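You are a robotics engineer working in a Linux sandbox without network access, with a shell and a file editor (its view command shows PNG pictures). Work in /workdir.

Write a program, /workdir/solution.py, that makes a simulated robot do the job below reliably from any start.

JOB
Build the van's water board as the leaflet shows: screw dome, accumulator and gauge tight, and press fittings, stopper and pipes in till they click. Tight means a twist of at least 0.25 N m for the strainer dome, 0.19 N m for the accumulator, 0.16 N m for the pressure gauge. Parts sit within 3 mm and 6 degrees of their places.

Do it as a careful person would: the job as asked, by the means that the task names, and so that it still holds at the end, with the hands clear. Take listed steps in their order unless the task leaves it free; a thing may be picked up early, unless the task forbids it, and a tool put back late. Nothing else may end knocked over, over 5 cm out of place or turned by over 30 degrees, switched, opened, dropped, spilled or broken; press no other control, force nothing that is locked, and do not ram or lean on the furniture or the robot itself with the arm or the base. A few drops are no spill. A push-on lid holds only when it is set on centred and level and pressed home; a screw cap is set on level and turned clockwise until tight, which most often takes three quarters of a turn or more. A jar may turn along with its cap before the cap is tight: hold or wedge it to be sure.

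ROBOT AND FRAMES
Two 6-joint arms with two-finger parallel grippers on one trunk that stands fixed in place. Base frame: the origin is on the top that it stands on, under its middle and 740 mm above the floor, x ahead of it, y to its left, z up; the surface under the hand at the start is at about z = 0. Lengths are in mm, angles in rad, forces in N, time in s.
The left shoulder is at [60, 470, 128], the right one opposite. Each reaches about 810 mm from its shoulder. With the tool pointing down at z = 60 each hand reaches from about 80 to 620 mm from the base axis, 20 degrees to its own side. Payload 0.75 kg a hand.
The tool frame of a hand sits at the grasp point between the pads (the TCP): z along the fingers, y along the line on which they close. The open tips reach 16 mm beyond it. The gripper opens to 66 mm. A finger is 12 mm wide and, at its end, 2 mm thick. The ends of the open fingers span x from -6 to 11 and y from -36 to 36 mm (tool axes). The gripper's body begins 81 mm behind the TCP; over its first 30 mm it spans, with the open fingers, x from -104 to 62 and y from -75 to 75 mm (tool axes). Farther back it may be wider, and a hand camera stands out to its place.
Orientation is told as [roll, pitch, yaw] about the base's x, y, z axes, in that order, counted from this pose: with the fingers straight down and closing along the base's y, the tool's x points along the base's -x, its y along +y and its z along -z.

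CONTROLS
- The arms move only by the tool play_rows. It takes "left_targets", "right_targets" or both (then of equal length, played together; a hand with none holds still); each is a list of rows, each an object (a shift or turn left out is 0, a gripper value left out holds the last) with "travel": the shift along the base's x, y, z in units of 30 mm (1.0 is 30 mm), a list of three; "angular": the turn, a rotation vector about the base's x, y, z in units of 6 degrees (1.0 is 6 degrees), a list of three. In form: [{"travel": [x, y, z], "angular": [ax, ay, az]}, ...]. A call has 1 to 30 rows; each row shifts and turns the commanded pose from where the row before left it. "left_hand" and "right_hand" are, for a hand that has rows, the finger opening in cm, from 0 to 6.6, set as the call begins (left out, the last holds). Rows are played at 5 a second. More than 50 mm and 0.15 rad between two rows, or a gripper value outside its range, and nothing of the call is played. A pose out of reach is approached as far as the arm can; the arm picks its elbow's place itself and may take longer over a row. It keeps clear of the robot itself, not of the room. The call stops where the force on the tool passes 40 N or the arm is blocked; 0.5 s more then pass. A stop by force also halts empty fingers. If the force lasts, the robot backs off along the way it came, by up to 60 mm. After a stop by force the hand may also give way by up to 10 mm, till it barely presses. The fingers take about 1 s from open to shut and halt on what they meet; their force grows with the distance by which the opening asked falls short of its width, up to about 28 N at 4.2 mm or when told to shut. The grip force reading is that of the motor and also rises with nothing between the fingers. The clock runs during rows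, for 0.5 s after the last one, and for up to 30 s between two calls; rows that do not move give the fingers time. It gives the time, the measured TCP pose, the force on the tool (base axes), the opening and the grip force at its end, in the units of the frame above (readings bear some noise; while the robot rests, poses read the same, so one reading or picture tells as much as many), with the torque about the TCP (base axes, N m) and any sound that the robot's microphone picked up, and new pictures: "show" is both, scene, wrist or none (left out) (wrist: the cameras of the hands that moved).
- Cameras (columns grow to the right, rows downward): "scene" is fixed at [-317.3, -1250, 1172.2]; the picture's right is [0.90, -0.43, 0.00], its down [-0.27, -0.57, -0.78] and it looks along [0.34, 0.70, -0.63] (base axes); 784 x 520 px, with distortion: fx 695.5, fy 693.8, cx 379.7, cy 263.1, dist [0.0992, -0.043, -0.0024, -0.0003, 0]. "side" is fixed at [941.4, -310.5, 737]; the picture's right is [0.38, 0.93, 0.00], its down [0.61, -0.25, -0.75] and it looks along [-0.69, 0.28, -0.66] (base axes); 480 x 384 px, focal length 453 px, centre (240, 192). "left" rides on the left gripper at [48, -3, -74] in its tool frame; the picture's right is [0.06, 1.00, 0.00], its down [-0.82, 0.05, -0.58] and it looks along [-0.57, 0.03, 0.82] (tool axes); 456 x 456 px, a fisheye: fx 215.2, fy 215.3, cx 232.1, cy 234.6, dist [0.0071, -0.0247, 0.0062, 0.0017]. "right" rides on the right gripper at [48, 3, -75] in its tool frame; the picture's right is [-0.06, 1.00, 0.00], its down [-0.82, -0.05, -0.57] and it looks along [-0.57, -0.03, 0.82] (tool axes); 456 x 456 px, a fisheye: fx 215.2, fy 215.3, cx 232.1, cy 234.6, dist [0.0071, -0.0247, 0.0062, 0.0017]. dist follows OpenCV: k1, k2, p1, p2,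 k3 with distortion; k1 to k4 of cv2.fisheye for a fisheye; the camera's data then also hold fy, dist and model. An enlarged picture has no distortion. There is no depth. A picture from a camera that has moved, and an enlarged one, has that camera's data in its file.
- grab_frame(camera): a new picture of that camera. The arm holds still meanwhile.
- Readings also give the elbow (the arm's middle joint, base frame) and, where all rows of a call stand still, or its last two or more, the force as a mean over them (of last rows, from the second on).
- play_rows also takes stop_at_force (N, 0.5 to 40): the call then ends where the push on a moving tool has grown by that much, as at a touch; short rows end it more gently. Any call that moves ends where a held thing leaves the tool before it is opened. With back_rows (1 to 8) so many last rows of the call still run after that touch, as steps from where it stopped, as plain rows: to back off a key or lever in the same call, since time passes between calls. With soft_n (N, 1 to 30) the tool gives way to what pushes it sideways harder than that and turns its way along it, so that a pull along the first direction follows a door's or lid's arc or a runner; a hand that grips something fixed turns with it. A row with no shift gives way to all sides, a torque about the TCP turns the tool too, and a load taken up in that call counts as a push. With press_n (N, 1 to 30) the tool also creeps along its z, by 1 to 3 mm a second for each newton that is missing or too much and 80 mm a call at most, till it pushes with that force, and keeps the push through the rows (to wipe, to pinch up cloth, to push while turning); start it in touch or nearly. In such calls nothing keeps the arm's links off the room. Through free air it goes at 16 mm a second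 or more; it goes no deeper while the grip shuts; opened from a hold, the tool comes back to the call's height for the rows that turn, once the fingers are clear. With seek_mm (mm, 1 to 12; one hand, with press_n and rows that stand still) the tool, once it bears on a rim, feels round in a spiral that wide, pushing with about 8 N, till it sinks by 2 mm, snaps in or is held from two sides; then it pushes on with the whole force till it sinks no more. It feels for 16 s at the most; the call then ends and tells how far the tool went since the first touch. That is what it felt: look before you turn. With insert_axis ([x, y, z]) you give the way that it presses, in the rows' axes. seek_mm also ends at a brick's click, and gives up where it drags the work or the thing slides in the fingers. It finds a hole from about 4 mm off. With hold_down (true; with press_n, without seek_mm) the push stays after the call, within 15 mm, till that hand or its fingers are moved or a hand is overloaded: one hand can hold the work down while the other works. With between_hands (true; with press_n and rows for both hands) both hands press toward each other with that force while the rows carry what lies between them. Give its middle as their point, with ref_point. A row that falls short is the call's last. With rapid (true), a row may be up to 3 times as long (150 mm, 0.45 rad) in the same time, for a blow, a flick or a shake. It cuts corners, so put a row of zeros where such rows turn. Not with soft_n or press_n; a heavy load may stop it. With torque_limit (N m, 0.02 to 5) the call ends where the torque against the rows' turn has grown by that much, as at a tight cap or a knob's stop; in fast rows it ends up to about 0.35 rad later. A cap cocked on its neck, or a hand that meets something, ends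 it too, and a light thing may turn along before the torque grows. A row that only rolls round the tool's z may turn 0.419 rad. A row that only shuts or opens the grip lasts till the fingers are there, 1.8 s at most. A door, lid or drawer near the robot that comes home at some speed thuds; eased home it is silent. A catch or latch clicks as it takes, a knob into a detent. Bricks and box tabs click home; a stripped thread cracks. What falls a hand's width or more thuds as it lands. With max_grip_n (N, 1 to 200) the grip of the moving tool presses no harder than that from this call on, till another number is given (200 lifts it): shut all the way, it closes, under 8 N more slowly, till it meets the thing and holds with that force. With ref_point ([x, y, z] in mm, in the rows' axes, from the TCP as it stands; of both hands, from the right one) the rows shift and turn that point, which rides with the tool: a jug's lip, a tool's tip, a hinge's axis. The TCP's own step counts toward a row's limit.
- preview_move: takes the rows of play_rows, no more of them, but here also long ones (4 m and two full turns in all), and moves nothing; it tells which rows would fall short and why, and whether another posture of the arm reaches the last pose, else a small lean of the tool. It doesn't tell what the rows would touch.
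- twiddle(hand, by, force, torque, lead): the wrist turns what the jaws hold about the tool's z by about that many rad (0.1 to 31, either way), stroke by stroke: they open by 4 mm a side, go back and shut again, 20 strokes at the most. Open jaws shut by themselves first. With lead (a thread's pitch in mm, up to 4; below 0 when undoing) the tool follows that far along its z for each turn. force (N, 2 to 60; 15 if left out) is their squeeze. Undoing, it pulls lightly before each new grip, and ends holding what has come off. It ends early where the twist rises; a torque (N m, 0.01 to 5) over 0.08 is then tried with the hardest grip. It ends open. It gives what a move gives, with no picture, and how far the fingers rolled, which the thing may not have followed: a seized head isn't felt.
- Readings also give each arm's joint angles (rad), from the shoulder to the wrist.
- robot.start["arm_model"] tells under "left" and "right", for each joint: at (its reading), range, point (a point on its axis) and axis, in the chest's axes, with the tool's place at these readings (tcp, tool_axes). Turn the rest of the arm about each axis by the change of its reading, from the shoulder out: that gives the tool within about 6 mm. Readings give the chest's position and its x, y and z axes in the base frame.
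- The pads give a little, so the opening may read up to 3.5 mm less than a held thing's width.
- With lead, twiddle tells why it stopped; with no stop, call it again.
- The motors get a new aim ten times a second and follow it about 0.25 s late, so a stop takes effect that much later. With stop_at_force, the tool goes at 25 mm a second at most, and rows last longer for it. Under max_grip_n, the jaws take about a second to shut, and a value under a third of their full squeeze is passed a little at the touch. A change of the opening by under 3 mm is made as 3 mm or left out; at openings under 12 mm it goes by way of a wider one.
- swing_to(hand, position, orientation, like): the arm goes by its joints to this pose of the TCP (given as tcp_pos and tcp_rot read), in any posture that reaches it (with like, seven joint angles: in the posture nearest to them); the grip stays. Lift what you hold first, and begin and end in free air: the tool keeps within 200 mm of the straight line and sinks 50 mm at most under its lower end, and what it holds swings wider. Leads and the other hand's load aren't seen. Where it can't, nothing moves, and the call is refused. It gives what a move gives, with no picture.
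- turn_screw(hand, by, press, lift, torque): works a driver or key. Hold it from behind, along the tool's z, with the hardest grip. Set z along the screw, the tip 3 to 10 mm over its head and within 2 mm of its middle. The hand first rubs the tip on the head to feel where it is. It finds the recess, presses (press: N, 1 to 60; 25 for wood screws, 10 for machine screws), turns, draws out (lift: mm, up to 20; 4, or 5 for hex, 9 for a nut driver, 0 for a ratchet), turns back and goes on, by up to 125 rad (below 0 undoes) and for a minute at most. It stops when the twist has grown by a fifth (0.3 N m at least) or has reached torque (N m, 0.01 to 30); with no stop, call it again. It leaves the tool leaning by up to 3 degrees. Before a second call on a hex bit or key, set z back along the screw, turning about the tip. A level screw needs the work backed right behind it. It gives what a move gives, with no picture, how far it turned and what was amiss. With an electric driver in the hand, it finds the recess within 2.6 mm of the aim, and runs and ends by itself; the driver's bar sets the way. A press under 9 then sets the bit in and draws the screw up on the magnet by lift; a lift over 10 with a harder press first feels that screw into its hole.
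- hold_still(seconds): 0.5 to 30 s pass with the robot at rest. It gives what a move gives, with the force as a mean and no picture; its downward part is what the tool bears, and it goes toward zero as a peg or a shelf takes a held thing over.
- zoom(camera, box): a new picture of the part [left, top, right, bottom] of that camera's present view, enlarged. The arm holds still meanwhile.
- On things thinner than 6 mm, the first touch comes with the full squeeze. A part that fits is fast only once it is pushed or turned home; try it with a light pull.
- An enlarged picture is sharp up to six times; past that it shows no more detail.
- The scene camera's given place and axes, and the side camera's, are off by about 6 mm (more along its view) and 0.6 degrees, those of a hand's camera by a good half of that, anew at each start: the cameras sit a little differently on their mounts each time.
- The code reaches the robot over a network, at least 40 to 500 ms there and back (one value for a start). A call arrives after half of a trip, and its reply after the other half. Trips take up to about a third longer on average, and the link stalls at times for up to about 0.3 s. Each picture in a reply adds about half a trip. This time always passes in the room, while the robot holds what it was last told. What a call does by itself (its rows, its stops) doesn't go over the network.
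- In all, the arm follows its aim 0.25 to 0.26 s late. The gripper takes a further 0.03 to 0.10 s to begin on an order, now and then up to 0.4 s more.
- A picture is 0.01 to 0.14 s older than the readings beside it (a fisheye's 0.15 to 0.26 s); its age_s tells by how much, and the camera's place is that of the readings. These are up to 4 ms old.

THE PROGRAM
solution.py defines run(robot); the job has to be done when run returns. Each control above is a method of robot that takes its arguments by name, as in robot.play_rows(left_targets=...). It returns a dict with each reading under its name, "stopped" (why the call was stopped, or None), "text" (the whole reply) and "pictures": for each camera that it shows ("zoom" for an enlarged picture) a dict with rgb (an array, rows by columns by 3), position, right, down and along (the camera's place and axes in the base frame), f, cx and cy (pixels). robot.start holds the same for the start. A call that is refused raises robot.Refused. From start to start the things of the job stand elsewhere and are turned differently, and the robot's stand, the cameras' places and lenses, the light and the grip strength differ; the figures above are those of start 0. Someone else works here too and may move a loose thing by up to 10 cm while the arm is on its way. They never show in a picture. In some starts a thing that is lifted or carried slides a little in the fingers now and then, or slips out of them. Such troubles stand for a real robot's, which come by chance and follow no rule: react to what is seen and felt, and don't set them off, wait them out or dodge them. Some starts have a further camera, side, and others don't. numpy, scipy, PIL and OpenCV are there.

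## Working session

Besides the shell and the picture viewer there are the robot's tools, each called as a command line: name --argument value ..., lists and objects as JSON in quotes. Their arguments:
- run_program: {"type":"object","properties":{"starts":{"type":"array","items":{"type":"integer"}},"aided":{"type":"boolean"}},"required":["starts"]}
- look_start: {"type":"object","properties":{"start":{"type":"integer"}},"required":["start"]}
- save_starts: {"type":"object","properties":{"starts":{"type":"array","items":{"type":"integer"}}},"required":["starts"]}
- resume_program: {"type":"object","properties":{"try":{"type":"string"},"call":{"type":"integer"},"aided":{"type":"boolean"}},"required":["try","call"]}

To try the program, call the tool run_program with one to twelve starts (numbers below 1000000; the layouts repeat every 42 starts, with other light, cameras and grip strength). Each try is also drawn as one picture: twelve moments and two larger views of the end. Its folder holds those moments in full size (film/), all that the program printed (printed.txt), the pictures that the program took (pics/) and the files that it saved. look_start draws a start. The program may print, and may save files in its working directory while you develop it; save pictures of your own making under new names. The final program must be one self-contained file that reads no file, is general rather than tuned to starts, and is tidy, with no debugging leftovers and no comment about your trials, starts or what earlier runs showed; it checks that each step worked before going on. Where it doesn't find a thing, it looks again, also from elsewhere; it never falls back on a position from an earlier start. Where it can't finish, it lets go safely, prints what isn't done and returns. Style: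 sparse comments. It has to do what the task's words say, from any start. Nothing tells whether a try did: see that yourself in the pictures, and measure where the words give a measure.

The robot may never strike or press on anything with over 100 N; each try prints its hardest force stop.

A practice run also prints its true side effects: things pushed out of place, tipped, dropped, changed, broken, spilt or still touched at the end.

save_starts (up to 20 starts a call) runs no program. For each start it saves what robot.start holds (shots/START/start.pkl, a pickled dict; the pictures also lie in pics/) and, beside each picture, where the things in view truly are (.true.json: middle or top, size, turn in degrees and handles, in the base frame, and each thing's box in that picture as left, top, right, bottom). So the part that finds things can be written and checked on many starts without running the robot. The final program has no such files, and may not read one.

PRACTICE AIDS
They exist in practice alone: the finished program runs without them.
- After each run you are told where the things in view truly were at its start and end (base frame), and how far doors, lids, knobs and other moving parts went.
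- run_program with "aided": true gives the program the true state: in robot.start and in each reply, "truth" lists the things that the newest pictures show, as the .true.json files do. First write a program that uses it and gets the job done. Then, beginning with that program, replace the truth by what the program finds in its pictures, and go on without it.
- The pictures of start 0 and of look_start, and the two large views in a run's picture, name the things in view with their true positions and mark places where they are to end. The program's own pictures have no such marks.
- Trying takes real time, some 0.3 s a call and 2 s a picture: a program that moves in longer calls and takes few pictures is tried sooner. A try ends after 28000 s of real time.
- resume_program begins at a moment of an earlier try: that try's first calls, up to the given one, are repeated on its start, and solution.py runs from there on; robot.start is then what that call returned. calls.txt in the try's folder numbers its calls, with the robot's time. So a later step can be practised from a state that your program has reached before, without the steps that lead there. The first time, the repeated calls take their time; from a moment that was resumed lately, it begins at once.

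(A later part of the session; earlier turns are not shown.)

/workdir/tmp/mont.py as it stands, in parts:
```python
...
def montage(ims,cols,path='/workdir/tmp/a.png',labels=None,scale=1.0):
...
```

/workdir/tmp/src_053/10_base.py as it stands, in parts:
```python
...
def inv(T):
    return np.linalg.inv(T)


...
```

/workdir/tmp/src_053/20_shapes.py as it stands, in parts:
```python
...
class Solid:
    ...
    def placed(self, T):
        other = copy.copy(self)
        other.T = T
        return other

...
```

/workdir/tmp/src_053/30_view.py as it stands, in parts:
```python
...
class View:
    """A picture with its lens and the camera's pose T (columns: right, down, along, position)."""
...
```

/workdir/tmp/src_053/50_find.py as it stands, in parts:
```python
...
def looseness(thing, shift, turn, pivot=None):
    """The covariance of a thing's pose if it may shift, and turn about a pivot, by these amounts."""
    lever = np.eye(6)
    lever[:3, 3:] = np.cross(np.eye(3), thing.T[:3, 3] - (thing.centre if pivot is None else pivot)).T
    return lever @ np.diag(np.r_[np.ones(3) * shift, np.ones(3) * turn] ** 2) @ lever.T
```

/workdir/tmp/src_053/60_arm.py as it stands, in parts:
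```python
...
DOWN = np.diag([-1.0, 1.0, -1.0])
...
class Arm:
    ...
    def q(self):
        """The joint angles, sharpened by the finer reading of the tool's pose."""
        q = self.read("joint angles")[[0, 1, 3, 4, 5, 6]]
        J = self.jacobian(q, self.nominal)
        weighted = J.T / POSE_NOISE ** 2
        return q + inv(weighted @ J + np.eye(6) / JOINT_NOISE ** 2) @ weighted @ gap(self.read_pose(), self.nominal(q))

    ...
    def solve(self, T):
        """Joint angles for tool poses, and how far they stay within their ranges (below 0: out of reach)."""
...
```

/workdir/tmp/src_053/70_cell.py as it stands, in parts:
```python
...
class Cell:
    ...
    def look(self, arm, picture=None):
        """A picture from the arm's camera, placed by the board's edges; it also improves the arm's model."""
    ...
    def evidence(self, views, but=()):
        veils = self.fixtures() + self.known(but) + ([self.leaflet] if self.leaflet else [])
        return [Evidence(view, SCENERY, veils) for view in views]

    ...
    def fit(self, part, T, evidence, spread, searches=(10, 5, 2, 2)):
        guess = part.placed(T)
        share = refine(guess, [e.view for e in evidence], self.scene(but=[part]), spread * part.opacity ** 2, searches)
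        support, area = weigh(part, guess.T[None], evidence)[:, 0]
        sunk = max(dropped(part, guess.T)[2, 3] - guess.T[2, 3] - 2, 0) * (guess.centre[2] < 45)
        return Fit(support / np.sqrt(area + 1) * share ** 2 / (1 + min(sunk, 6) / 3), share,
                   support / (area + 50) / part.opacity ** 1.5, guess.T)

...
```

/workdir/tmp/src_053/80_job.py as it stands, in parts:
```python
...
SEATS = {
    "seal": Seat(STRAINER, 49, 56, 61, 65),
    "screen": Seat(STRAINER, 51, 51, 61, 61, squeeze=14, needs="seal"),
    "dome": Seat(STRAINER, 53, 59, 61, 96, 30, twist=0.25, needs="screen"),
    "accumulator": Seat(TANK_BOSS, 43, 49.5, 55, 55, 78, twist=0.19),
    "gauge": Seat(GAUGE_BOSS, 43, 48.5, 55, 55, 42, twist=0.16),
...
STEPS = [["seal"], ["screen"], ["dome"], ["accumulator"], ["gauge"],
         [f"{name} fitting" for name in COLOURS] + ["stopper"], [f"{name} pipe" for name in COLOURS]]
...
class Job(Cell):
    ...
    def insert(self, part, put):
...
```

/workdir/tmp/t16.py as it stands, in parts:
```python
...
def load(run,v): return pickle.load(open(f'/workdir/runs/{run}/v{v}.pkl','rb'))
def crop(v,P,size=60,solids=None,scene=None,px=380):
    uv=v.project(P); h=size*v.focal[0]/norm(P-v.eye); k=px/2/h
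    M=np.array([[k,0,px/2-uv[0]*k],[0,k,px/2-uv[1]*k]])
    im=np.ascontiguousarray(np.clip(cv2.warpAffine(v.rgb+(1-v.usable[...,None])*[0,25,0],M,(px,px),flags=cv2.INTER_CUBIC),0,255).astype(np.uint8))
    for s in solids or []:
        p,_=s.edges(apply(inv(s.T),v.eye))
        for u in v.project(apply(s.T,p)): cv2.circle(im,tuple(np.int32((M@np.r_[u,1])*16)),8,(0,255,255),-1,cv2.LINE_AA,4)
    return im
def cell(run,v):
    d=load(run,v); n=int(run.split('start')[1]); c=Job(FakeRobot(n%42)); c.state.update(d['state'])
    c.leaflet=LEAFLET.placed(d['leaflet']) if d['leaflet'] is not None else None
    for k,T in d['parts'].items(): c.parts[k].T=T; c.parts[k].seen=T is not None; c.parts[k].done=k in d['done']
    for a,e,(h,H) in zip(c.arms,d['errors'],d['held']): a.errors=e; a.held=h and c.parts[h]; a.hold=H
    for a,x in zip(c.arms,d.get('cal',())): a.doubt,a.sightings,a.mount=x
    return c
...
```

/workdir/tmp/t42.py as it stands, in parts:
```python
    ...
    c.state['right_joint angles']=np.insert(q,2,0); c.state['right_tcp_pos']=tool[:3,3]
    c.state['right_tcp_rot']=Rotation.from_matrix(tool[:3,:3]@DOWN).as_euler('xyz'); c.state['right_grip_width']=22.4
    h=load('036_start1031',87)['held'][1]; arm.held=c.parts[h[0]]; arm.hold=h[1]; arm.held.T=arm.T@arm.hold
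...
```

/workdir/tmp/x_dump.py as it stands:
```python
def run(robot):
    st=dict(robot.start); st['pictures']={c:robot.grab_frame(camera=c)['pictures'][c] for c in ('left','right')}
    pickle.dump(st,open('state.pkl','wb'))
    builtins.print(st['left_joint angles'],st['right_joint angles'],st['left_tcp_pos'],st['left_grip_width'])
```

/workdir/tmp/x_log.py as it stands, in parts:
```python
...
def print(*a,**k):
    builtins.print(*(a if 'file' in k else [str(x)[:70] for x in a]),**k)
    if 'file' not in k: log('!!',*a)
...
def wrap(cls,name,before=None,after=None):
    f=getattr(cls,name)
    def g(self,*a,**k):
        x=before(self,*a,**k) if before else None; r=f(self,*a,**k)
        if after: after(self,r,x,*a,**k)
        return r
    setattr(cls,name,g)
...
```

```bash
cd /workdir; python -c "
import sys; sys.path.insert(0,'tmp')
from mont import *
ims=[np.array(Image.open(f'runs/053_start4235/pics/{n}.png').convert('RGB')) for n in ('269_left','271_right','896_left','898_right')]
montage(ims,2,scale=1.4)
"; cat tmp/t66.py; cat tmp/t16.py; sed -n 1,200p src/50_find.py
```

```text
from t16 import *
ims=[]
for k in map(int,sys.argv[3:]):
    c=cell(sys.argv[1],k); v=unpack(load(sys.argv[1],k)['view']); p=c.parts[sys.argv[2]]
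    f=c.fit(p,p.T,c.evidence([v],but=[p]),looseness(p,2,.03)); print(k,np.array(f[:3]))
    q=p.placed(f.T); ims.append(outline(v,[q],c.scene(but=[p])+[q]))
montage(ims,3)
from dev import *
def load(run,v): return pickle.load(open(f'/workdir/runs/{run}/v{v}.pkl','rb'))
def crop(v,P,size=60,solids=None,scene=None,px=380):
    uv=v.project(P); h=size*v.focal[0]/norm(P-v.eye); k=px/2/h
    M=np.array([[k,0,px/2-uv[0]*k],[0,k,px/2-uv[1]*k]])
    im=np.ascontiguousarray(np.clip(cv2.warpAffine(v.rgb+(1-v.usable[...,None])*[0,25,0],M,(px,px),flags=cv2.INTER_CUBIC),0,255).astype(np.uint8))
    for s in solids or []:
        p,_=s.edges(apply(inv(s.T),v.eye))
        for u in v.project(apply(s.T,p)): cv2.circle(im,tuple(np.int32((M@np.r_[u,1])*16)),8,(0,255,255),-1,cv2.LINE_AA,4)
    return im
def cell(run,v):
    d=load(run,v); n=int(run.split('start')[1]); c=Job(FakeRobot(n%42)); c.state.update(d['state'])
    c.leaflet=LEAFLET.placed(d['leaflet']) if d['leaflet'] is not None else None
    for k,T in d['parts'].items(): c.parts[k].T=T; c.parts[k].seen=T is not None; c.parts[k].done=k in d['done']
    for a,e,(h,H) in zip(c.arms,d['errors'],d['held']): a.errors=e; a.held=h and c.parts[h]; a.hold=H
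    for a,x in zip(c.arms,d.get('cal',())): a.doubt,a.sightings,a.mount=x
    return c
if __name__=='__main__':
    run,name=sys.argv[1:3]; ims=[]; size=float(os.environ.get('S',60))
    for v in map(int,sys.argv[3:]):
        d=load(run,v); p=[p for p in kit() if p.name==name][0]; p.T=d['parts'][name]
        ims.append(crop(unpack(d['view']),p.centre,size,[p]))
    montage(ims,4)
# ---------------------------------------------------------------- finding things

def survey_heights():
    eye = np.array([330, 0, 2e4])
    rays = unit(grid(np.arange(0, 720, 2), np.arange(-600, 600, 2), [0]) - eye)
    heights = eye[2] + rays[:, 2] * np.minimum(cast(GROUND, eye, rays)[0], -eye[2] / rays[:, 2])
    return cv2.erode(np.float32(heights).reshape(360, 600), np.ones((3, 3)))


HEIGHTS = survey_heights()


def ground(P):
    return sample(HEIGHTS, (P[..., 1::-1] + [600, 0]) / 2, cv2.INTER_NEAREST)


def posed(part, middle, heading, tilt):
    R = spin(2, heading) @ spin(1, tilt)
    return pose(R, middle - R @ part.middle)


def dropped(part, T):
    shell = apply(T, part.shell)
    return shifted(T, Z * (ground(shell) - shell[..., 2]).max(-1)[..., None])


def settled(part, T):
    """The pose in which the ground would let the part stand at that place, if it is near T; else T."""
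    heading, tilt = grid(compass(24), np.arange(0, 0.42, 0.02)).T
    poses = dropped(part, posed(part, apply(T, part.middle), heading, tilt))
    lowest = poses[apply(poses, [part.middle])[:, 0, 2].argmin()]
    near = angle(lowest[:3, 2], T[:3, 2]) < 0.2 and abs(lowest[2, 3] - T[2, 3]) < 5 and T[2, 3] < PLATE_TOP
    return lowest if near else T


def tone(rgb):
    return np.log(np.asarray(rgb, np.float32) + 25)


def split(tones):
    light = tones @ np.full(3, 1 / 3, np.float32)
    return light, np.sqrt((tones - light[..., None]) ** 2 @ np.ones(3, np.float32))


class Evidence:
    """A view compared with the known scene: what is odd in it may be explained by a further thing.
    Veils are solids whose looks are not known."""

    def __init__(self, view, scene, veils):
        self.view = view
        depth, colour, owner = view.render(scene + veils, 2)
        valid = view.usable * cv2.erode(np.float32((owner >= 0) & (owner < len(scene))), np.ones((5, 5)))
        seen = tone(cv2.GaussianBlur(view.rgb, (0, 0), 0.8))
        difference = seen - tone(np.minimum(colour, view.white))
        light, hue = split(difference)
        weight = (valid * np.exp(-(hue / 0.08) ** 2 - (light / 0.25) ** 2))[..., None]
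        sums = cv2.GaussianBlur(cv2.resize(np.dstack([weight * difference, weight]), None, fx=0.125, fy=0.125,
                                           interpolation=cv2.INTER_AREA), (0, 0), 6)
        lighting = cv2.resize(sums[..., :3] / (sums[..., 3:] + 0.02), valid.shape[::-1])
        difference -= lighting
        for k in np.flatnonzero(np.bincount(owner[valid > 0]) > 1500):
            difference[owner == k] -= np.median(difference[(owner == k) & (valid > 0)][::5], 0).clip(-0.2, 0.2)
        light, hue = split(difference)
        odd = np.log1p((light / np.where(light > 0, 0.09, 0.25)) ** 2 + (hue / (0.05 + 0.1 * split(tone(colour))[1])) ** 2)
        odd = cv2.morphologyEx(np.float32(np.minimum(odd, 3)), cv2.MORPH_OPEN, np.ones((3, 3)))
        self.seen = np.dstack([seen - lighting, odd])
        self.behind = np.dstack([colour, depth * valid])

    def support(self, points, colours, cover, opacity):
        """How much better these colours fit the picture at these points than the backdrop does, and where they show."""
        uv = self.view.project(points)
        seen, behind = sample(self.seen, uv), sample(self.behind, uv, cv2.INTER_NEAREST)
        shown = behind[..., 3] > norm(points - self.view.eye) - 3
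        model = tone(np.minimum(behind[..., :3] + cover * (colours - behind[..., :3]), self.view.white))
        light, hue = split(seen[..., :3] - model)
        wrong = np.log1p((light / 0.3 / opacity) ** 2 + (hue / (0.08 + 0.3 * split(model)[1]) / opacity) ** 2)
        return shown * (seen[..., 3] - 0.5 - np.minimum(wrong, 3) * (0.3 + 0.7 * seen[..., 3] / 3)), shown

    def weigh(self, thing, poses):
        """The support for a thing at each of these poses and the area that shows of it, in pixels."""
        points, normals, colours, areas = thing.coat
        cover = thing.cover(normals)
        points, normals = apply(poses, points), normals @ np.swapaxes(poses[:, :3, :3], 1, 2)
        sight = self.view.eye - points
        which, spot = np.nonzero(np.einsum("nki,nki->nk", sight, normals) > 0)
        points, normals, sight = points[which, spot], normals[which, spot], sight[which, spot]
        pixels = areas[spot] * (sight * normals).sum(1) * self.view.focal[0] ** 2 / np.maximum(norm(sight), 50) ** 3
        values = self.support(points, lit(colours[spot], normals[:, 2]), cover[spot], thing.opacity)
        return np.array([np.bincount(which, pixels * value, len(poses)) for value in values])


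def weigh(thing, poses, evidence):
    return sum((e.weigh(thing, poses) for e in evidence), np.zeros((2, len(poses))))


def likely_places(part, evidence, count):
    """Places where the part's key colour shows in the views."""
    xs, ys = np.arange(20, 700, 5), np.arange(-590, 590, 5)
    floor = grid(xs, ys, [0])
    floor[:, 2] = np.minimum(ground(floor), RACK_TOP)
    heat = -np.inf
    for height in part.key_heights:
        support, shown = np.sum([e.support(floor + Z * height, lit(part.key, 0.7), part.cover(Z[None]), part.opacity)
                                 for e in evidence], 0)
        level = np.float32(support / (shown + 1)).reshape(len(xs), -1)
        heat = np.maximum(heat, cv2.GaussianBlur(np.maximum(level, 0), (0, 0), part.radius / 8).ravel())
    places = []
    while len(places) < count and heat.max() > 0.02:
        places.append(floor[heat.argmax()])
        heat[norm(floor - places[-1]) < 1.5 * part.radius + 15] = 0
    return places


def search_near(part, place, evidence, spread):
    """A few poses near a place at which the part explains the views best."""
    def from_numbers(v):
        return posed(part, v[..., :3], v[..., 3], v[..., 4])

    def score(v):
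        poses = from_numbers(v)
        sunk = dropped(part, poses)[:, 2, 3] - poses[:, 2, 3]
        support = weigh(part, poses, evidence)[0]
        return support - np.abs(support) * (sunk / 15) ** 2

    probe = dropped(part, posed(part, place, np.zeros(1), np.ones(1)))
    evidence = sorted(evidence, key=lambda e: -e.weigh(part, probe)[1, 0])[:4]
    n = 500
    tries = np.c_[place + RANDOM.normal(0, spread, (n, 3)), RANDOM.uniform(0, 2 * np.pi, n), RANDOM.choice(part.rests, n)]
    tries[:, :3] = apply(dropped(part, from_numbers(tries)), part.middle[None])[:, 0]
    tries = tries[np.argsort(-score(tries))]
    found = []
    for _ in range(4):
        found.append(from_numbers(climb(score, tries[0], np.diag([4, 4, 2, 0.25, 0.1]) ** 2, 6, 70)))
        if np.divide(*weigh(part, found[0][None], evidence)[:, 0] + [0, 1]) < 0.1:
            return []
        axes = from_numbers(tries)[:, :3, 2]
        tries = tries[np.argsort(angle(axes, axes[0]) < 1.0, kind="stable")]
    return found


def refine(thing, views, scene, spread, searches=(4, 2, 2)):
    """Fits thing.T to its edges in the views; spread is the covariance of its present pose.
    Gives the share of edges found."""
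    first, prior, bias = thing.T, inv(spread), looseness(thing, 0.3, 0.008)
    for search in searches:
        start = thing.T
        edges = [Edges(view, [thing], scene + [thing], search, spacing=2.0, contrast=22 * thing.opacity) for view in views]
        for scale in np.geomspace(search * 0.7, max(search * 0.15, 0.8), 5):
            curvature, slope, found = prior, prior @ gap(thing.T, first), []
            for e in edges:
                points = apply(thing.T @ inv(start), e.points)
                error, J = e.error(points), e.gradient(points, thing.T[:3, 3])
                weighted = J.T * e.trust(error, scale) * EDGE_WORTH
                weighted = inv(np.eye(6) + weighted @ J @ bias) @ weighted
                curvature, slope = curvature + weighted @ J, slope + weighted @ error
                leeway = 0.5 + e.sigma + 0.3 * e.view.focal[0] / norm(points - e.view.eye)
                found += list((np.abs(error) < leeway) & (e.weight > 0))
            thing.T = nudged(thing.T, -np.linalg.solve(curvature, slope))
    return sum(found) / (len(found) + 5)


def looseness(thing, shift, turn, pivot=None):
    """The covariance of a thing's pose if it may shift, and turn about a pivot, by these amounts."""
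    lever = np.eye(6)
    lever[:3, 3:] = np.cross(np.eye(3), thing.T[:3, 3] - (thing.centre if pivot is None else pivot)).T
    return lever @ np.diag(np.r_[np.ones(3) * shift, np.ones(3) * turn] ** 2) @ lever.T
```

View /workdir/tmp/a.png

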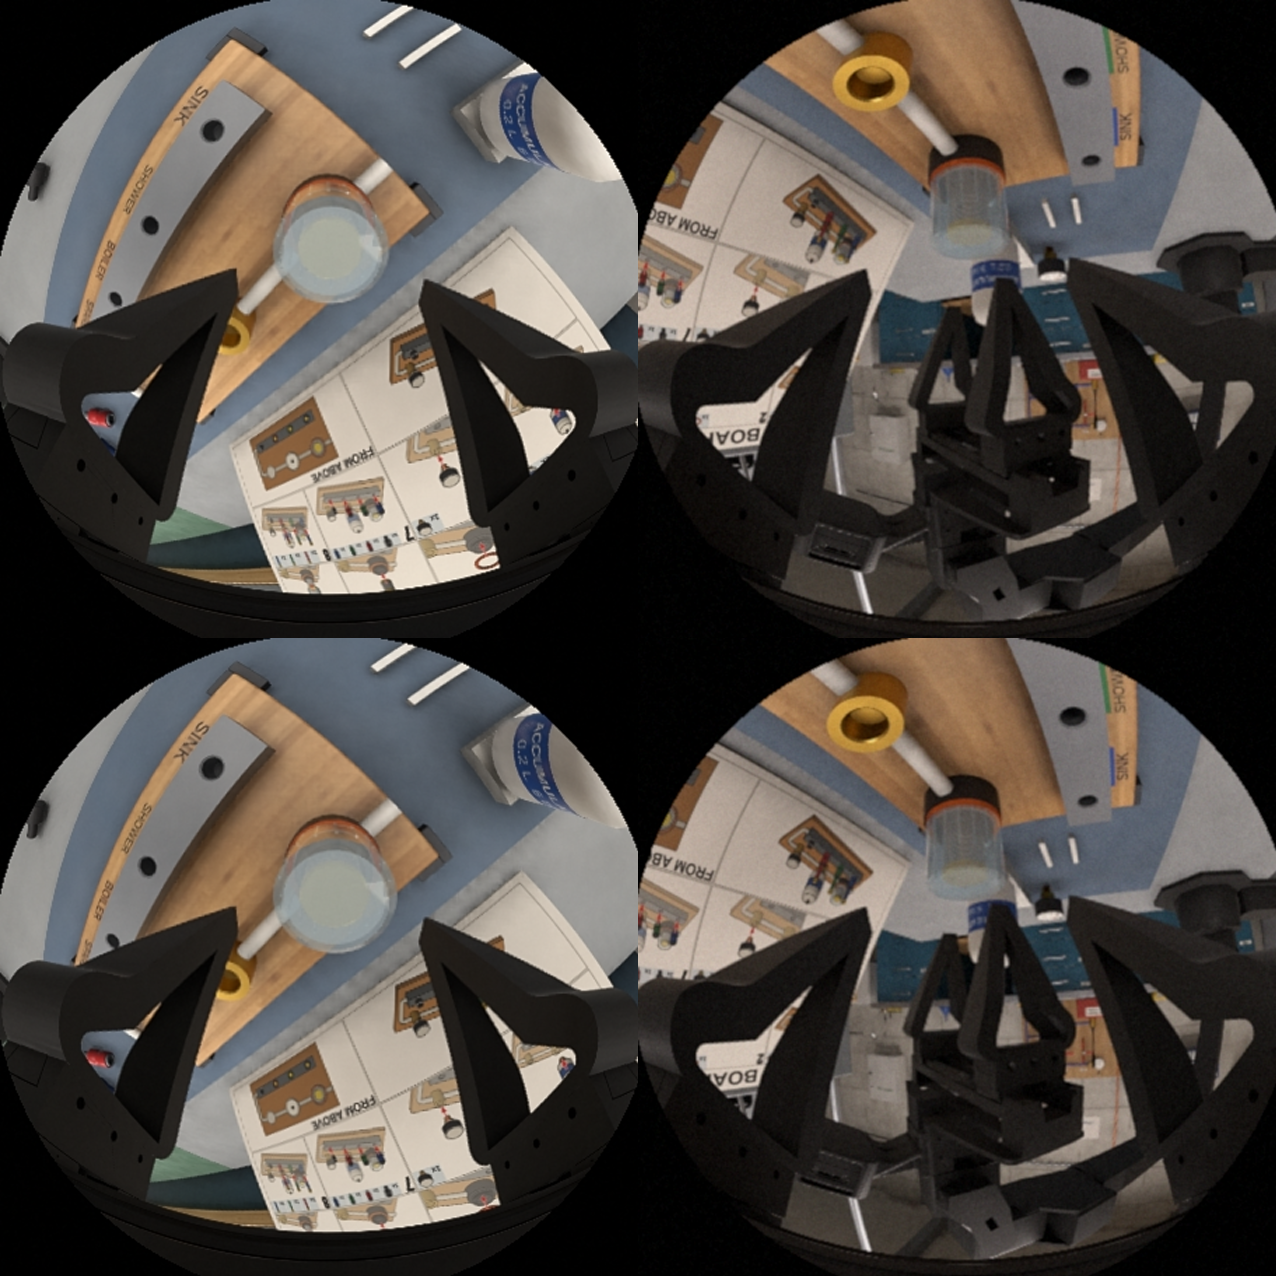

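```bash
cd /workdir; cat > tmp/x_short.py <<'EOF'


NSC=[0]
def _cnt(s,r,x,p):
    NSC[0]+=1
    if NSC[0]>=2: raise Abort
wrap(Job,'screw',None,_cnt)
del STEPS[3:]
EOF
./build.sh tmp/x_log.py tmp/x_short.py; grep -n -i -B1 -A8 "dome" src/40_world.py | head -120
```

```text
72-
73:class Dome(Part):
74-    """A clear part whose frosted ceiling shows through its walls."""
75-    opacity = 0.5
76-    ceiling = Lathe([(0, 46), (22, 46, GLASS), (22, 47, GLASS), (0, 47, GLASS)])
77-
78-    def cover(self, normals):
79-        return self.opacity + 0.35 * normals[:, 2:] ** 6
80-
81-    def cast(self, eye, rays):
--
124-             BLACK, (90, 90, 180, 0)),
125:        Dome("dome", painted((GLASS, (0, 47), (22, 47), (22, 0), (26, 0), (26, 46), (22, 50), (0, 50))),
126-             GLASS, (0, 0, 17, 17, 78, 90, 180))]
127-
128-
```

run_program --starts '[4235]'

```text
start 4235: the program ran to its end; ended at 393 s after 194 calls; force stops 0; side effects: none; picture: runs/054_start4235/film.png
truly, at the start (base frame, mm): dome seal middle [325.0, 230.0, 19.0], turned -90.0 degrees; strainer screen middle [498.0, 375.0, 15.0], turned -87.0 degrees; strainer dome middle [248.0, 340.0, 34.0], turned -95.0 degrees; accumulator middle [410.0, 230.0, 81.0], turned -90.0 degrees; pressure gauge middle [359.0, 341.0, 32.0], turned -82.0 degrees; check fitting middle [340.0, -427.0, 21.0], turned 119.0 degrees; pipe tail middle [380.0, -320.0, 49.0], turned -90.0 degrees; check fitting middle [212.0, -308.0, 21.0], turned 126.0 degrees; pipe tail middle [380.0, -390.0, 49.0], turned -90.0 degrees; check fitting middle [316.0, -327.0, 21.0], turned -141.0 degrees; pipe tail middle [380.0, -250.0, 49.0], turned -90.0 degrees; port stopper middle [132.0, -53.0,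 11.0], turned 12.0 degrees; manifold plate middle [340.0, -20.0, 36.0], turned -90.0 degrees; water kit board middle [330.0, -20.0, 15.0], turned -90.0 degrees; water board leaflet middle [591.0, -16.0, 133.0], turned -90.0 degrees
truly, at the end (base frame, mm): dome seal middle [382.0, 89.0, 51.0], turned 161.0 degrees; strainer screen middle [381.0, 89.0, 73.0], turned -10.0 degrees; strainer dome middle [381.0, 88.0, 78.0], turned -98.0 degrees; accumulator middle [410.0, 230.0, 81.0], turned -90.0 degrees; pressure gauge middle [359.0, 341.0, 32.0], turned -82.0 degrees; check fitting middle [341.0, -424.0, 21.0], turned 65.0 degrees; pipe tail middle [380.0, -320.0, 49.0], turned -90.0 degrees; check fitting middle [213.0, -305.0, 21.0], turned 70.0 degrees; pipe tail middle [380.0, -390.0, 49.0], turned -90.0 degrees; check fitting middle [314.0, -325.0, 21.0], turned 135.0 degrees; pipe tail middle [380.0, -250.0, 49.0], turned -90.0 degrees; port stopper middle [132.0, -53.0, 11.0], turned 12.0 degrees; orange t-shirt middle [398.0, -757.0, 32.0], its own corners (two of the hem, then the upper outer ends) [[337.0, -761.0, 2.0], [390.0, -755.0, 1.0], [431.0, -858.0, 1.0], [347.0, -682.0, 1.0]], the middle of its top edge [481.0, -766.0, 3.0], 18% lying open
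Not done: accumulator, gauge, blue fitting, green fitting, red fitting
```

```bash
cd /workdir; diff solution.py tmp/sol_053.py | head -5; grep -n -E "dome|look|WIND" runs/054_start4235/dbg.txt | tail -40 | cut -c1-200; echo; for r in runs/052_* runs/050_*; do echo -n "$r: "; grep -E "seen dome|UNSEEN dome" $r/dbg.txt | tail -1 | cut -c1-170; done
```

```text
1939,2040d1938
< 
< 
< import pickle,time,os,re,traceback,builtins
< def print(*a,**k):
26:  look13 r .88 [.13 -.24 -.15]
28:  look14 r .87 [.92 1.1 .94]
40: seen dome [247.4 360.7 34.0] [.00 .00 1.0] [62.6 .91 2.7] [50.9 .81 2.7]
46:  look15 l .87 [.61 1.3 -.23]
55:  look16 l .91 [-.92 .28 .51]
57:  look17 r .78 [.39 -.12 .80]
60:  look18 l .90 [.22 .10 -.36]
61:  look19 r .76 [.16 .12 .03]
69:  look20 l .90 [-.49 -.07 .04]
70:  look21 r .76 [.07 .02 .09]
76:  look22 l .87 [.46 .32 -.21]
90:  look23 l .89 [-.11 -.02 -.01]
92:  look24 r .90 [.30 .06 .41]
99:  look25 l .93 [.38 -.44 1.8]
110:  look26 l .77 [.33 1.2 -1.1]
112:  look27 r .80 [-.30 .04 -.33]
115:  look28 l .76 [.15 .15 .05]
116:  look29 r .77 [.18 .06 .06]
128:  look30 l .81 [-.02 -.52 -.47]
129:  look31 r .80 [-.07 -.01 .04]
132:INSTALL dome
133:PICK dome left tilt .00 at 30.0 open 66.0 [247.4 360.7 9.0] [.00 .00 1.0]
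137:  look32 l .83 [1.4 .30 1.2]
138: seen dome [247.7 360.2 34.0] [.00 .00 1.0] moved [.28 -.59 .00] [54.8 .68 4.0]
143:HOVER dome left tilt .00 at 30.0 open 66.0 [382.0 108.0 59.0] [.00 .00 1.0]
145:  look33 l .84 [-.84 -.29 .14]
147:  look34 r .84 [-.09 -.28 -.05]
150:  look35 l .81 [.07 .13 .14]
151:  look36 r .85 [.12 .23 .13]
163:CHECK dome
164:  look37 l .89 [.37 -.26 -.23]
165:  look38 r .85 [.21 -.01 -.09]
166: seen dome [380.5 108.6 82.9] [.04 -.00 1.0] moved [.09 -.25 -.45] [50.2 .73 4.1] [48.8 .72 4.1]
167:SCREW dome
170:  look39 l .93 [.18 .11 -.01]
259:CHECK dome
260:  look40 l .95 [-.16 -.05 .17]
262:  look41 r .88 [1.1 .07 -.18]
263: seen dome [382.3 108.1 77.3] [-.00 .00 1.0] moved [1.8 -.52 -5.6] [26.8 .62 3.4] [21.2 .58 3.1]
264:END dome True real 553 cpu 35

runs/052_start2036:  seen dome [382.2 108.3 77.6] [.01 -.01 1.0] moved [1.7 .07 -5.5] [26.9 .64 3.2] [24.4 .59 3.2]
runs/052_start2044:  seen dome [382.1 108.4 77.4] [.01 -.01 1.0] moved [1.3 -.80 -5.7] [24.5 .64 2.9] [18.0 .57 2.7]
runs/052_start3003:  seen dome [380.9 108.4 78.2] [.05 -.01 1.0] moved [.78 -.27 -1.5] [25.8 .62 3.1] [24.9 .62 3.1]
runs/052_start3009:  seen dome [382.1 108.4 77.4] [.01 -.00 1.0] moved [.84 -.09 -5.0] [21.8 .60 3.0] [17.8 .56 2.8]
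runs/052_start3012:  seen dome [382.2 108.0 77.7] [-.01 -.01 1.0] moved [1.7 .07 -5.5] [22.2 .59 2.9] [21.9 .57 3.0]
runs/052_start3016:  seen dome [381.9 108.4 77.6] [.00 -.01 1.0] moved [1.2 -.16 -5.5] [28.4 .64 3.3] [22.4 .60 2.9]
runs/052_start3019:  seen dome [382.2 108.0 77.1] [.00 .01 1.0] moved [1.3 -2.1 -.92] [23.4 .60 3.2] [23.0 .60 3.2]
runs/052_start3022:  seen dome [381.9 108.1 77.5] [.00 -.00 1.0] moved [1.2 -.49 -5.4] [19.1 .59 2.7] [15.5 .55 2.6]
runs/052_start3023:  seen dome [381.7 108.4 77.4] [.01 -.00 1.0] moved [.99 -.60 -5.6] [19.5 .58 2.9] [13.7 .51 2.6]
runs/052_start3024:  seen dome [381.5 108.6 77.4] [.02 -.01 1.0] moved [.60 .14 -5.8] [33.9 .72 3.1] [27.7 .66 3.0]
runs/052_start3034:  seen dome [382.1 108.2 77.3] [-.00 .00 1.0] moved [2.1 -.57 -6.1] [21.0 .58 3.3] [18.4 .55 3.1]
runs/052_start3038:  seen dome [382.2 108.5 77.4] [-.00 -.01 1.0] moved [1.4 -.51 -5.7] [24.8 .67 2.8] [20.8 .56 3.0]
runs/050_start2032: runs/050_start2035: runs/050_start2036: runs/050_start2038: runs/050_start2041: runs/050_start2044: runs/050_start2046: runs/050_start2047: runs/050_start2048: runs/050_start2049: runs/050_start2054: runs/050_start2063: grep: runs/050_start2032/dbg.txt: No such file or directory
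grep: runs/050_start2035/dbg.txt: No such file or directory
grep: runs/050_start2036/dbg.txt: No such file or directory
grep: runs/050_start2038/dbg.txt: No such file or directory
grep: runs/050_start2041/dbg.txt: No such file or directory
grep: runs/050_start2044/dbg.txt: No such file or directory
grep: runs/050_start2046/dbg.txt: No such file or directory
grep: runs/050_start2047/dbg.txt: No such file or directory
grep: runs/050_start2048/dbg.txt: No such file or directory
grep: runs/050_start2049/dbg.txt: No such file or directory
grep: runs/050_start2054/dbg.txt: No such file or directory
grep: runs/050_start2063/dbg.txt: No such file or directory
```

```bash
cd /workdir; ./build.sh; diff solution.py tmp/sol_053.py && echo clean; cat tmp/dev.py | head -60; cat tmp/t62.py; cat runs/053_start4235/pics/269_left.json; sed -n 55,135p src/40_world.py; sed -n 1,200p src/30_view.py
```

```text
clean
import os; os.environ['OMP_NUM_THREADS']='1'; os.environ['OPENBLAS_NUM_THREADS']='1'
import sys,pickle,time,glob; sys.path[:0]=['/workdir/tmp']
for _f in sorted(glob.glob('/workdir/src/[0-9]*.py')): exec(compile(open(_f).read(),_f,'exec'))
from mont import montage
cv2.setNumThreads(1)
np.set_printoptions(linewidth=200,suppress=True,precision=2)
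def unpack(d):
    v=View.__new__(View); v.__dict__.update(d); dec=lambda x:cv2.imdecode(x,-1) if x.ndim==1 else x; v.rgb=np.float32(dec(v.rgb)*v.white/255); v.usable=np.float32(dec(v.usable)); return v
class FakeRobot:
    class Refused(Exception): pass
    def __init__(s,n): s.start=pickle.load(open(f'/workdir/shots/{n}/start.pkl','rb'))
def outline(view,solids,scene=None,scale=1,mask=True,im=None):
    if im is None:
        im=np.clip(view.rgb+(1-view.usable[...,None])*[0,30,0]*mask,0,255).astype(np.uint8)
        im=cv2.resize(im,None,fx=scale,fy=scale,interpolation=cv2.INTER_CUBIC)
    if not solids: return im
    e=Edges(view,solids,scene or SCENERY+solids,2,spacing=3,contrast=10)
    for (u,v),er,w in zip(view.project(e.points),e.error(),e.weight):
        c=(255,0,0) if w<=0 else (0,255,0) if abs(er)<.8 else (255,0,255)
        cv2.circle(im,(int(((u+.5)*scale-.5)*16),int(((v+.5)*scale-.5)*16)),10,c,-1,cv2.LINE_AA,4)
    return im
from t16 import *
st=pickle.load(open('/workdir/runs/051_start2036/state.pkl','rb'))
r=FakeRobot(2036%42); r.start={**r.start,**st}
c=Job(r)
for n in ('seal','screen','dome','accumulator'): p=c.parts[n]; p.T=SEATS[n].poses[0]; p.seen=p.done=True
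c.parts['gauge'].T=SEATS['gauge'].poses[1]
c.leaflet=LEAFLET.placed(at([605-96,-33,0]))
for a in c.arms:
    for k in range(2): v=c.look(a,st['pictures'][a.name]); print(v.share,a.T[:3,3])
arm=c.arms[0]; print(arm.q,np.degrees(angle(arm.T[:3,2],-Z)))
obs=c.obstacles()+c.arms[1].solids()
print([(getattr(o,'name',k),round(float(arm.room(arm.q[None],[o],40)[0]),1)) for k,o in enumerate(obs) if arm.room(arm.q[None],[o],40)[0]<39])
for b in np.arange(0,0.3,0.02):
    q=arm.q+[0,-b,0,0,0,0]; print(round(b,2),arm.tool(q)[:3,3],arm.room(q[None],c.obstacles(),40),arm.room(q[None],c.arms[1].solids(),40))
home = np.array([-0.1, -0.25, 1.5, 0, 1.7, arm.q[5]])
print([c.route(arm,home,20) is not None for _ in range(10)])
pickle.dump([a.errors for a in c.arms],open('e2036.pkl','wb'))
for m in (20,10,5): print(m,[c.route(a,np.r_[home[:5],a.q[5]],m) is not None for a in c.arms])
{"position": [351.6, 124.8, 226.2], "right": [0.7775, 0.6289, 0.0017], "down": [0.5128, -0.6356, 0.5771], "along": [0.364, -0.4479, -0.8167], "f": 215.2, "cx": 232.1, "cy": 234.6, "fy": 215.3, "dist": [0.0071, -0.0247, 0.0062, 0.0017], "model": "fisheye", "age_s": 0.211}

class Part(Lathe):
    """A part of the kit, with its origin at the end that goes in. Its pose T is None until it is found.
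    rests: the tilts at which it can lie; key: a colour that shows on it in any of them."""

    def __init__(self, name, profile, key, rests):
        super().__init__(profile)
        self.name, self.key, self.rests = name, key, np.radians(rests)
        self.kind = name.split()[-1]
        self.seen = self.fast = self.done = False
        self.key_heights = {0.8 * min(self.radius, self.length), self.radius, min(self.length, 60), min(self.length, 79)}
        skin = self.skin(self.reach / 6)
        outer = self.distance(skin[0] + skin[1] * 100) > 95
        self.coat = [values[outer] for values in skin]
        self.shell = self.skin(self.reach / 7, rims=True)[0]


class Dome(Part):
    """A clear part whose frosted ceiling shows through its walls."""
    opacity = 0.5
    ceiling = Lathe([(0, 46), (22, 46, GLASS), (22, 47, GLASS), (0, 47, GLASS)])

    def cover(self, normals):
        return self.opacity + 0.35 * normals[:, 2:] ** 6

    def cast(self, eye, rays):
        depth, normal, paint = super().cast(eye, rays)
        paint = paint * (1 - 0.18 * normal[:, 2:] ** 2)
        inner = self.ceiling.cast(eye, rays)
        hit = np.isfinite(inner[0])
        depth[hit], normal[hit], paint[hit] = (values[hit] for values in inner)
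        return depth, normal, paint


def painted(*runs):
    """A profile from runs of a colour followed by the points that bear it."""
    return [(r, z, colour) for colour, *points in runs for r, z in points]


def fitting(name):
    return Part(f"{name} fitting", painted(
        (STEM, (0, 0), (4.8, 0), (6, 1.2), (6, 18)),
        (COLOURS[name], (11.9, 18), (11.9, 31.5), (10.8, 36.8), (11.9, 42), (11.9, 56), (9.4, 56)),
        (STEM, (9.4, 60), (7.3, 60), (6.3, 59)), (DARK, (6.3, 42), (0, 42))), COLOURS[name], (90, 90, 90, 0, 180))


def pipe(name):
    return Part(f"{name} pipe", painted(
        (COLOURS[name], (0, 0), (4.8, 0), (5.9, 1.2), (5.9, 68)),
        (YELLOW, (7.5, 68), (7.5, 79), (6.5, 80), (0, 80))), YELLOW, (0, 0, 0, 90, 90, 160))


def kit():
    """The parts, the plainest to see first."""
    return [
        Part("accumulator", painted(
            (DULL_BRASS, (0, 0), (8.6, 0), (9.7, 1), (9.7, 12.4), (14.2, 12.4), (14.2, 20.5)),
            (WHITE, (19.7, 20.5), (24.1, 23), (28, 29.4), (28, 53.2)), (LABEL, (28, 82.8)),
            (WHITE, (28, 99.2), (25, 110), (16.1, 117), (5, 119.7)), (BLACK, (5, 129), (0, 129))), LABEL, (0, 92, 92, 103)),
        Part("seal", painted((ORANGE, (21.8, 0), (27, 0), (27, 4), (21.8, 4), (21.8, 0))), ORANGE, (0, 0, 45, 85)),
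        Part("screen", painted(
            (YELLOW, (0, 0), (14, 0), (15, 1), (15, 6), (14.3, 6)), (MESH, (14.3, 38)),
            (YELLOW, (15, 38), (15, 43), (14, 44), (0, 44))), YELLOW, (0, 90)),
        *map(fitting, COLOURS), *map(pipe, COLOURS),
        Part("gauge", painted(
            (DULL_BRASS, (0, 0), (5.2, 0), (6.2, 1), (6.2, 12), (9.8, 12), (9.8, 24.2)),
            (BLACK, (19.5, 24.2), (21, 25.7), (21, 44.5), (18.8, 46)), (WHITE, (0, 46))), BLACK, (0, 58, 90, 180)),
        Part("stopper", painted((BLACK, (0, 0), (4.7, 0), (5.9, 1.2), (5.9, 18), (11, 18), (11, 34.8), (9.8, 36), (0, 36))),
             BLACK, (90, 90, 180, 0)),
        Dome("dome", painted((GLASS, (0, 47), (22, 47), (22, 0), (26, 0), (26, 46), (22, 50), (0, 50))),
             GLASS, (0, 0, 17, 17, 78, 90, 180))]


# ---------------------------------------------------------------- pictures

PIXEL_ORIGIN = 0.5
FISHEYE_RIM = 1.085
EDGE_WORTH = 0.1
RANDOM = np.random.default_rng(0)


class View:
    """A picture with its lens and the camera's pose T (columns: right, down, along, position)."""

    def __init__(self, picture):
        self.rgb = np.asarray(picture["rgb"], np.float32)
        self.white = np.full(3, 255.0)
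        self.focal = np.array([picture["f"], picture.get("fy", picture["f"])], float)
        self.centre = np.array([picture["cx"], picture["cy"]], float) - PIXEL_ORIGIN
        self.dist = picture.get("dist")
        self.fisheye = picture.get("model") == "fisheye"
        axes = np.array([picture["right"], picture["down"], picture["along"]], float).T
        self.T = pose(Rotation.from_matrix(axes).as_matrix(), picture["position"])
        self.usable = np.ones(self.rgb.shape[:2], np.float32)
        if self.fisheye:
            rows, columns = np.indices(self.usable.shape)
            self.usable *= np.hypot(columns - self.centre[0], rows - self.centre[1]) < FISHEYE_RIM * self.focal[0]

    @property
    def eye(self):
        return self.T[:3, 3]

    def bend(self, t):
        k = self.dist
        return 1 + t * t * (k[0] + t * t * (k[1] + t * t * (k[2] + t * t * k[3])))

    def distort(self, ab):
        if self.dist is None:
            return ab
        k1, k2, p1, p2, k3 = self.dist
        a, b = ab[..., 0], ab[..., 1]
        rr = a * a + b * b
        scale = 1 + rr * (k1 + rr * (k2 + rr * k3))
        return np.stack([a * scale + 2 * p1 * a * b + p2 * (rr + 2 * a * a),
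                         b * scale + p1 * (rr + 2 * b * b) + 2 * p2 * a * b], -1)

    def lens(self, P):
        """Pixels of points given in the camera's frame."""
        if self.fisheye:
            r = np.hypot(P[..., :1], P[..., 1:2]) + 1e-9
            t = np.minimum(np.arctan2(r, P[..., 2:]), 1.5)
            return self.centre + self.focal * P[..., :2] * (t * self.bend(t) / r)
        ab = P[..., :2] / np.maximum(P[..., 2:], 1e-3)
        return self.centre + self.focal * self.distort(ab if self.dist is None else np.clip(ab, -1.3, 1.3))

    def project(self, P):
        return self.lens((P - self.eye) @ self.T[:3, :3])

    def rays(self, uv):
        seen = (np.asarray(uv, float) - self.centre) / self.focal
        if self.fisheye:
            t = r = norm(seen)[..., None] + 1e-9
            for _ in range(6):
                t = r / self.bend(np.minimum(t, 1.3))
            local = np.concatenate([seen / r * np.sin(t), np.cos(t)], -1)
        else:
            ab = seen
            for _ in range(8):
                ab = ab + seen - self.distort(ab)
            local = unit(np.concatenate([ab, np.ones_like(ab[..., :1])], -1))
        return local @ self.T[:3, :3].T

    def render(self, solids, step):
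        """Images of the solids' depth, colour and index, cast at every step-th pixel."""
        height, width = self.usable.shape
        rows, columns = (np.arange(n // step) * step + (step - 1) / 2 for n in (height, width))
        depth, colour, owner = cast(solids, self.eye, self.rays(grid(rows, columns)[:, ::-1]))
        image = np.c_[np.minimum(depth, 1e4), owner, colour].reshape(len(rows), -1, 5).astype(np.float32)
        sharp = cv2.resize(image[..., :2], (width, height), interpolation=cv2.INTER_NEAREST)
        return sharp[..., 0], cv2.resize(image[..., 2:], (width, height)), sharp[..., 1].astype(int)

    def hide(self, solids):
        self.usable = self.usable * cv2.erode(np.float32(self.render(solids, 3)[0] >= 1e4), np.ones((7, 7)))

    def probes(self, scene, step):
        """Pixels that should show the kit board or its margin, with their points and colours."""
        uv = grid(*(np.arange(3, n, step) for n in self.usable.shape[::-1]))
        uv = uv[sample(self.usable, uv) > 0.99]
        rays = self.rays(uv)
        depth, colour, _ = cast(scene, self.eye, rays)
        points = self.eye + rays * np.minimum(depth, 1e4)[:, None]
        near = BOARD.distance(points) < 55
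        return uv[near], points[near], colour[near]

    def balance(self, scene):
        uv, _, colour = self.probes(scene, 9)
        if len(uv) > 20:
            gain = np.median(colour / (sample(self.rgb, uv) + 1), 0).astype(np.float32)
            self.rgb, self.white = self.rgb * gain, self.white * gain


def sample(image, uv, how=cv2.INTER_LINEAR):
    flat = np.asarray(uv, np.float32).reshape(-1, 2)
    padded = np.zeros((len(flat) // 1024 + 1, 1024, 2), np.float32)
    padded.reshape(-1, 2)[:len(flat)] = flat
    values = cv2.remap(image, padded, None, how).reshape((-1,) + image.shape[2:])
    return values[:len(flat)].reshape(np.shape(uv)[:-1] + image.shape[2:])


class Edges:
    """Points on the edges of some solids that a view should show, and where its picture has them."""

    def __init__(self, view, solids, scene, search, spacing=3.0, contrast=22.0):
        self.view = view
        points, steps, owner = [], [], []
        for k, solid in enumerate(solids):
            p, step = solid.edges(apply(inv(solid.T), view.eye))
            points.append(apply(solid.T, p))
            steps.append(step @ solid.T[:3, :3].T)
            owner.append(np.full(len(p), k))
        points, steps, owner = map(np.concatenate, (points, steps, owner))
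        uv = view.project(points)
        along = view.project(points + steps) - uv
        run = np.cumsum(np.minimum(norm(along), spacing)) // spacing
        keep = np.flatnonzero((np.diff(run, prepend=0) > 0) & (sample(view.usable, uv) > 0.99))
        points, owner, uv, along = points[keep], owner[keep], uv[keep], unit(along[keep])
        normal = along[:, ::-1] * [1, -1]

        sides = uv[:, None] + normal[:, None] * np.array([-1.6, -0.06, 0.06, 1.6])[:, None]
        depth, colour, _ = cast(scene, view.eye, view.rays(sides.reshape(-1, 2)))
        depth, colour = depth.reshape(-1, 4), np.minimum(colour, view.white).reshape(-1, 4, 3)
        step = colour[:, 2] - colour[:, 1]
        clutter = norm(colour[:, 1] - colour[:, 0]) + norm(colour[:, 3] - colour[:, 2])
        distance = norm(points - view.eye)
        good = (depth[:, 1:3].max(1) > distance - 0.5) & (depth.min(1) > 0.8 * distance - 5)
        good &= (norm(step) > contrast) & (clutter < 0.6 * norm(step)) & np.isfinite(depth).all(1)
        self.points, self.owner, self.normal = points[good], owner[good], normal[good]
        blur = np.array([s.blur for s in solids])[self.owner] * view.focal[0] / distance[good]
        self.sigma = np.hypot(0.3, blur)
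        self.match(uv[good], along[good], colour[good, 0], colour[good, 3], search)

    def match(self, uv, along, before, after, search):
        offsets = np.arange(-search - 2, search + 2.1, 0.5)
        line = uv[:, None] + self.normal[:, None] * offsets[:, None]
        profile = sum(sample(self.view.rgb, line + k * along[:, None], cv2.INTER_CUBIC) for k in (-1, 0, 1)) / 3
        usable = sample(self.view.usable, line) > 0.99
        step = after - before
        size = norm(step)[:, None]
        level = np.einsum("nsc,nc->ns", profile, unit(step))
        slope = level[:, 5:-3] - level[:, 3:-5] + 0.5 * (level[:, 6:-2] - level[:, 2:-6])
        wrong = norm(profile[:, :-8] - before[:, None]) ** 2 + norm(profile[:, 8:] - after[:, None]) ** 2
        score = np.minimum(slope / size, 0.6) / (1 + wrong / (60 + 0.3 * size) ** 2)
        score *= (usable[:, :-8] & usable[:, 8:]) * (1 - 0.3 * (offsets[4:-4] / search) ** 2)
        peak = (slope[:, 1:-1] >= slope[:, :-2]) & (slope[:, 1:-1] > slope[:, 2:]) & (slope[:, 1:-1] > 8)
        score = np.where(peak, score[:, 1:-1], 0)
        rows, best = np.arange(len(uv)), score.argmax(1)
        a, b, c = (slope[rows, best + k] for k in range(3))
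        shift = offsets[5:-5][best] + 0.25 * np.clip((a - c) / np.minimum(a - 2 * b + c, -1e-6), -1, 1)
        self.seen = uv + self.normal * shift[:, None]
        self.weight = np.clip(score[rows, best] * 4 - 0.15, 0, 1)

    def error(self, points=None):
        uv = self.view.project(self.points if points is None else points)
        return np.sum((uv - self.seen) * self.normal, -1)

    def gradient(self, points, pivot):
        """Change of the error as the points shift and turn about the pivot."""
        by_shift = ((self.error(points + 0.01 * np.eye(3)[:, None]) - self.error(points)) / 0.01).T
        return np.c_[by_shift, np.cross(points - pivot, by_shift)]

    def trust(self, error, scale):
        return self.weight / self.sigma ** 2 / (1 + (error / np.hypot(scale, self.sigma)) ** 2) ** 2


def climb(score, mean, spread, rounds, batch):
    """Maximises a score over parameter vectors by the cross-entropy method; spread is a covariance."""
    for _ in range(rounds):
        tries = RANDOM.multivariate_normal(mean, spread, batch, check_valid="ignore")
        tries[0] = mean
        best = tries[np.argsort(-score(tries))[:batch // 7]]
        spread = 0.7 * (best - mean).T @ (best - mean) / len(best) + 0.15 * spread
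        mean = best.mean(0)
    return mean


def align_camera(view, scene, spread):
    """Fits view.T roughly by matching colours."""
    def features(rgb):
        log = np.log(rgb + 10.0)
        light = log.mean(-1)
        return np.stack([light * 1.2, (log[..., 0] - log[..., 2]) * 2, (log[..., 1] - light) * 3], -1).astype(np.float32)

    def agreement(nudges):
        seen = sample(image, view.lens(apply(inv(nudged(view.T, nudges)), points)))
        valid, error = seen[..., 3] > 0.99, seen[..., :3] - features(colour)
        error -= ((error * valid[..., None]).sum(1) / (valid.sum(1)[:, None] + 1))[:, None]
        return (valid / (1 + (error ** 2).sum(-1) / 0.09)).sum(1) / (valid.sum(1) + 0.1 * len(points))

    _, points, colour = view.probes(scene, 7)
    image = np.dstack([features(cv2.GaussianBlur(view.rgb, (0, 0), 2)), view.usable])
    if len(points) > 50:
        view.T = nudged(view.T, climb(agreement, np.zeros(6), spread, 10, 200))
```

```bash
cd /workdir/tmp; cat > t70.py <<'EOF'
from t16 import *
import json
from PIL import Image
def pic(run,name):
    p=json.load(open(f'/workdir/runs/{run}/pics/{name}.json')); p['rgb']=np.array(Image.open(f'/workdir/runs/{run}/pics/{name}.png').convert('RGB')); return p
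def put(c,arm,p):
    T=View(p).T@inv(arm.mount); e=arm.errors; arm.errors=0*e; q=arm.solve(T)[0]; arm.errors=e
    c.state[arm.name+'_joint angles']=np.insert(q,2,0); c.state[arm.name+'_tcp_pos']=T[:3,3]
    c.state[arm.name+'_tcp_rot']=Rotation.from_matrix(T[:3,:3]@DOWN).as_euler('xyz')
def pair(a,b):
    c=cell('054_start4235',41); P=[pic('053_start4235',f'{a}_left'),pic('053_start4235',f'{b}_right')]
    for arm,p in zip(c.arms,P): put(c,arm,p)
    return c,[c.look(arm,p) for arm,p in zip(c.arms,P)]
if __name__=='__main__':
    ims=[]
    for a,b in ((269,271),(305,307),(446,448),(896,898)):
        c,V=pair(a,b); p=c.parts['dome']; ev=c.evidence(V,but=[p]); print(a,[round(v.share,2) for v in V])
        for T in SEATS['dome'].poses:
            f=c.fit(p,T,ev,looseness(p,2,.05)); q=p.placed(f.T); print('  ',np.array(f[:3]),q.centre,q.axis)
            if a==269: ims+=[crop(v,q.centre,50,[q]) for v in V]
    montage(ims,4)
EOF
python t70.py
```

```text
269 [np.float64(0.95), np.float64(0.9)]
   [24.37  0.63  3.18] [381.99 108.14  77.49] [ 0. -0.  1.]
   [19.22  0.55  3.19] [380.48 108.48  80.27] [ 0.05 -0.01  1.  ]
305 [np.float64(0.94), np.float64(0.88)]
   [22.4   0.6   3.19] [381.83 108.29  77.66] [ 0.01 -0.01  1.  ]
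   [19.13  0.55  3.08] [380.97 108.46  79.31] [ 0.03 -0.01  1.  ]
446 [np.float64(0.94), np.float64(0.86)]
   [21.27  0.59  3.13] [382.28 108.06  77.63] [ 0. -0.  1.]
   [20.41  0.56  3.22] [381.24 108.37  79.51] [ 0.03 -0.01  1.  ]
896 [np.float64(0.94), np.float64(0.88)]
   [23.49  0.59  3.33] [382.07 108.33  77.63] [ 0.01 -0.01  1.  ]
   [19.68  0.55  3.3 ] [381.18 108.74  79.48] [ 0.03 -0.02  1.  ]
```

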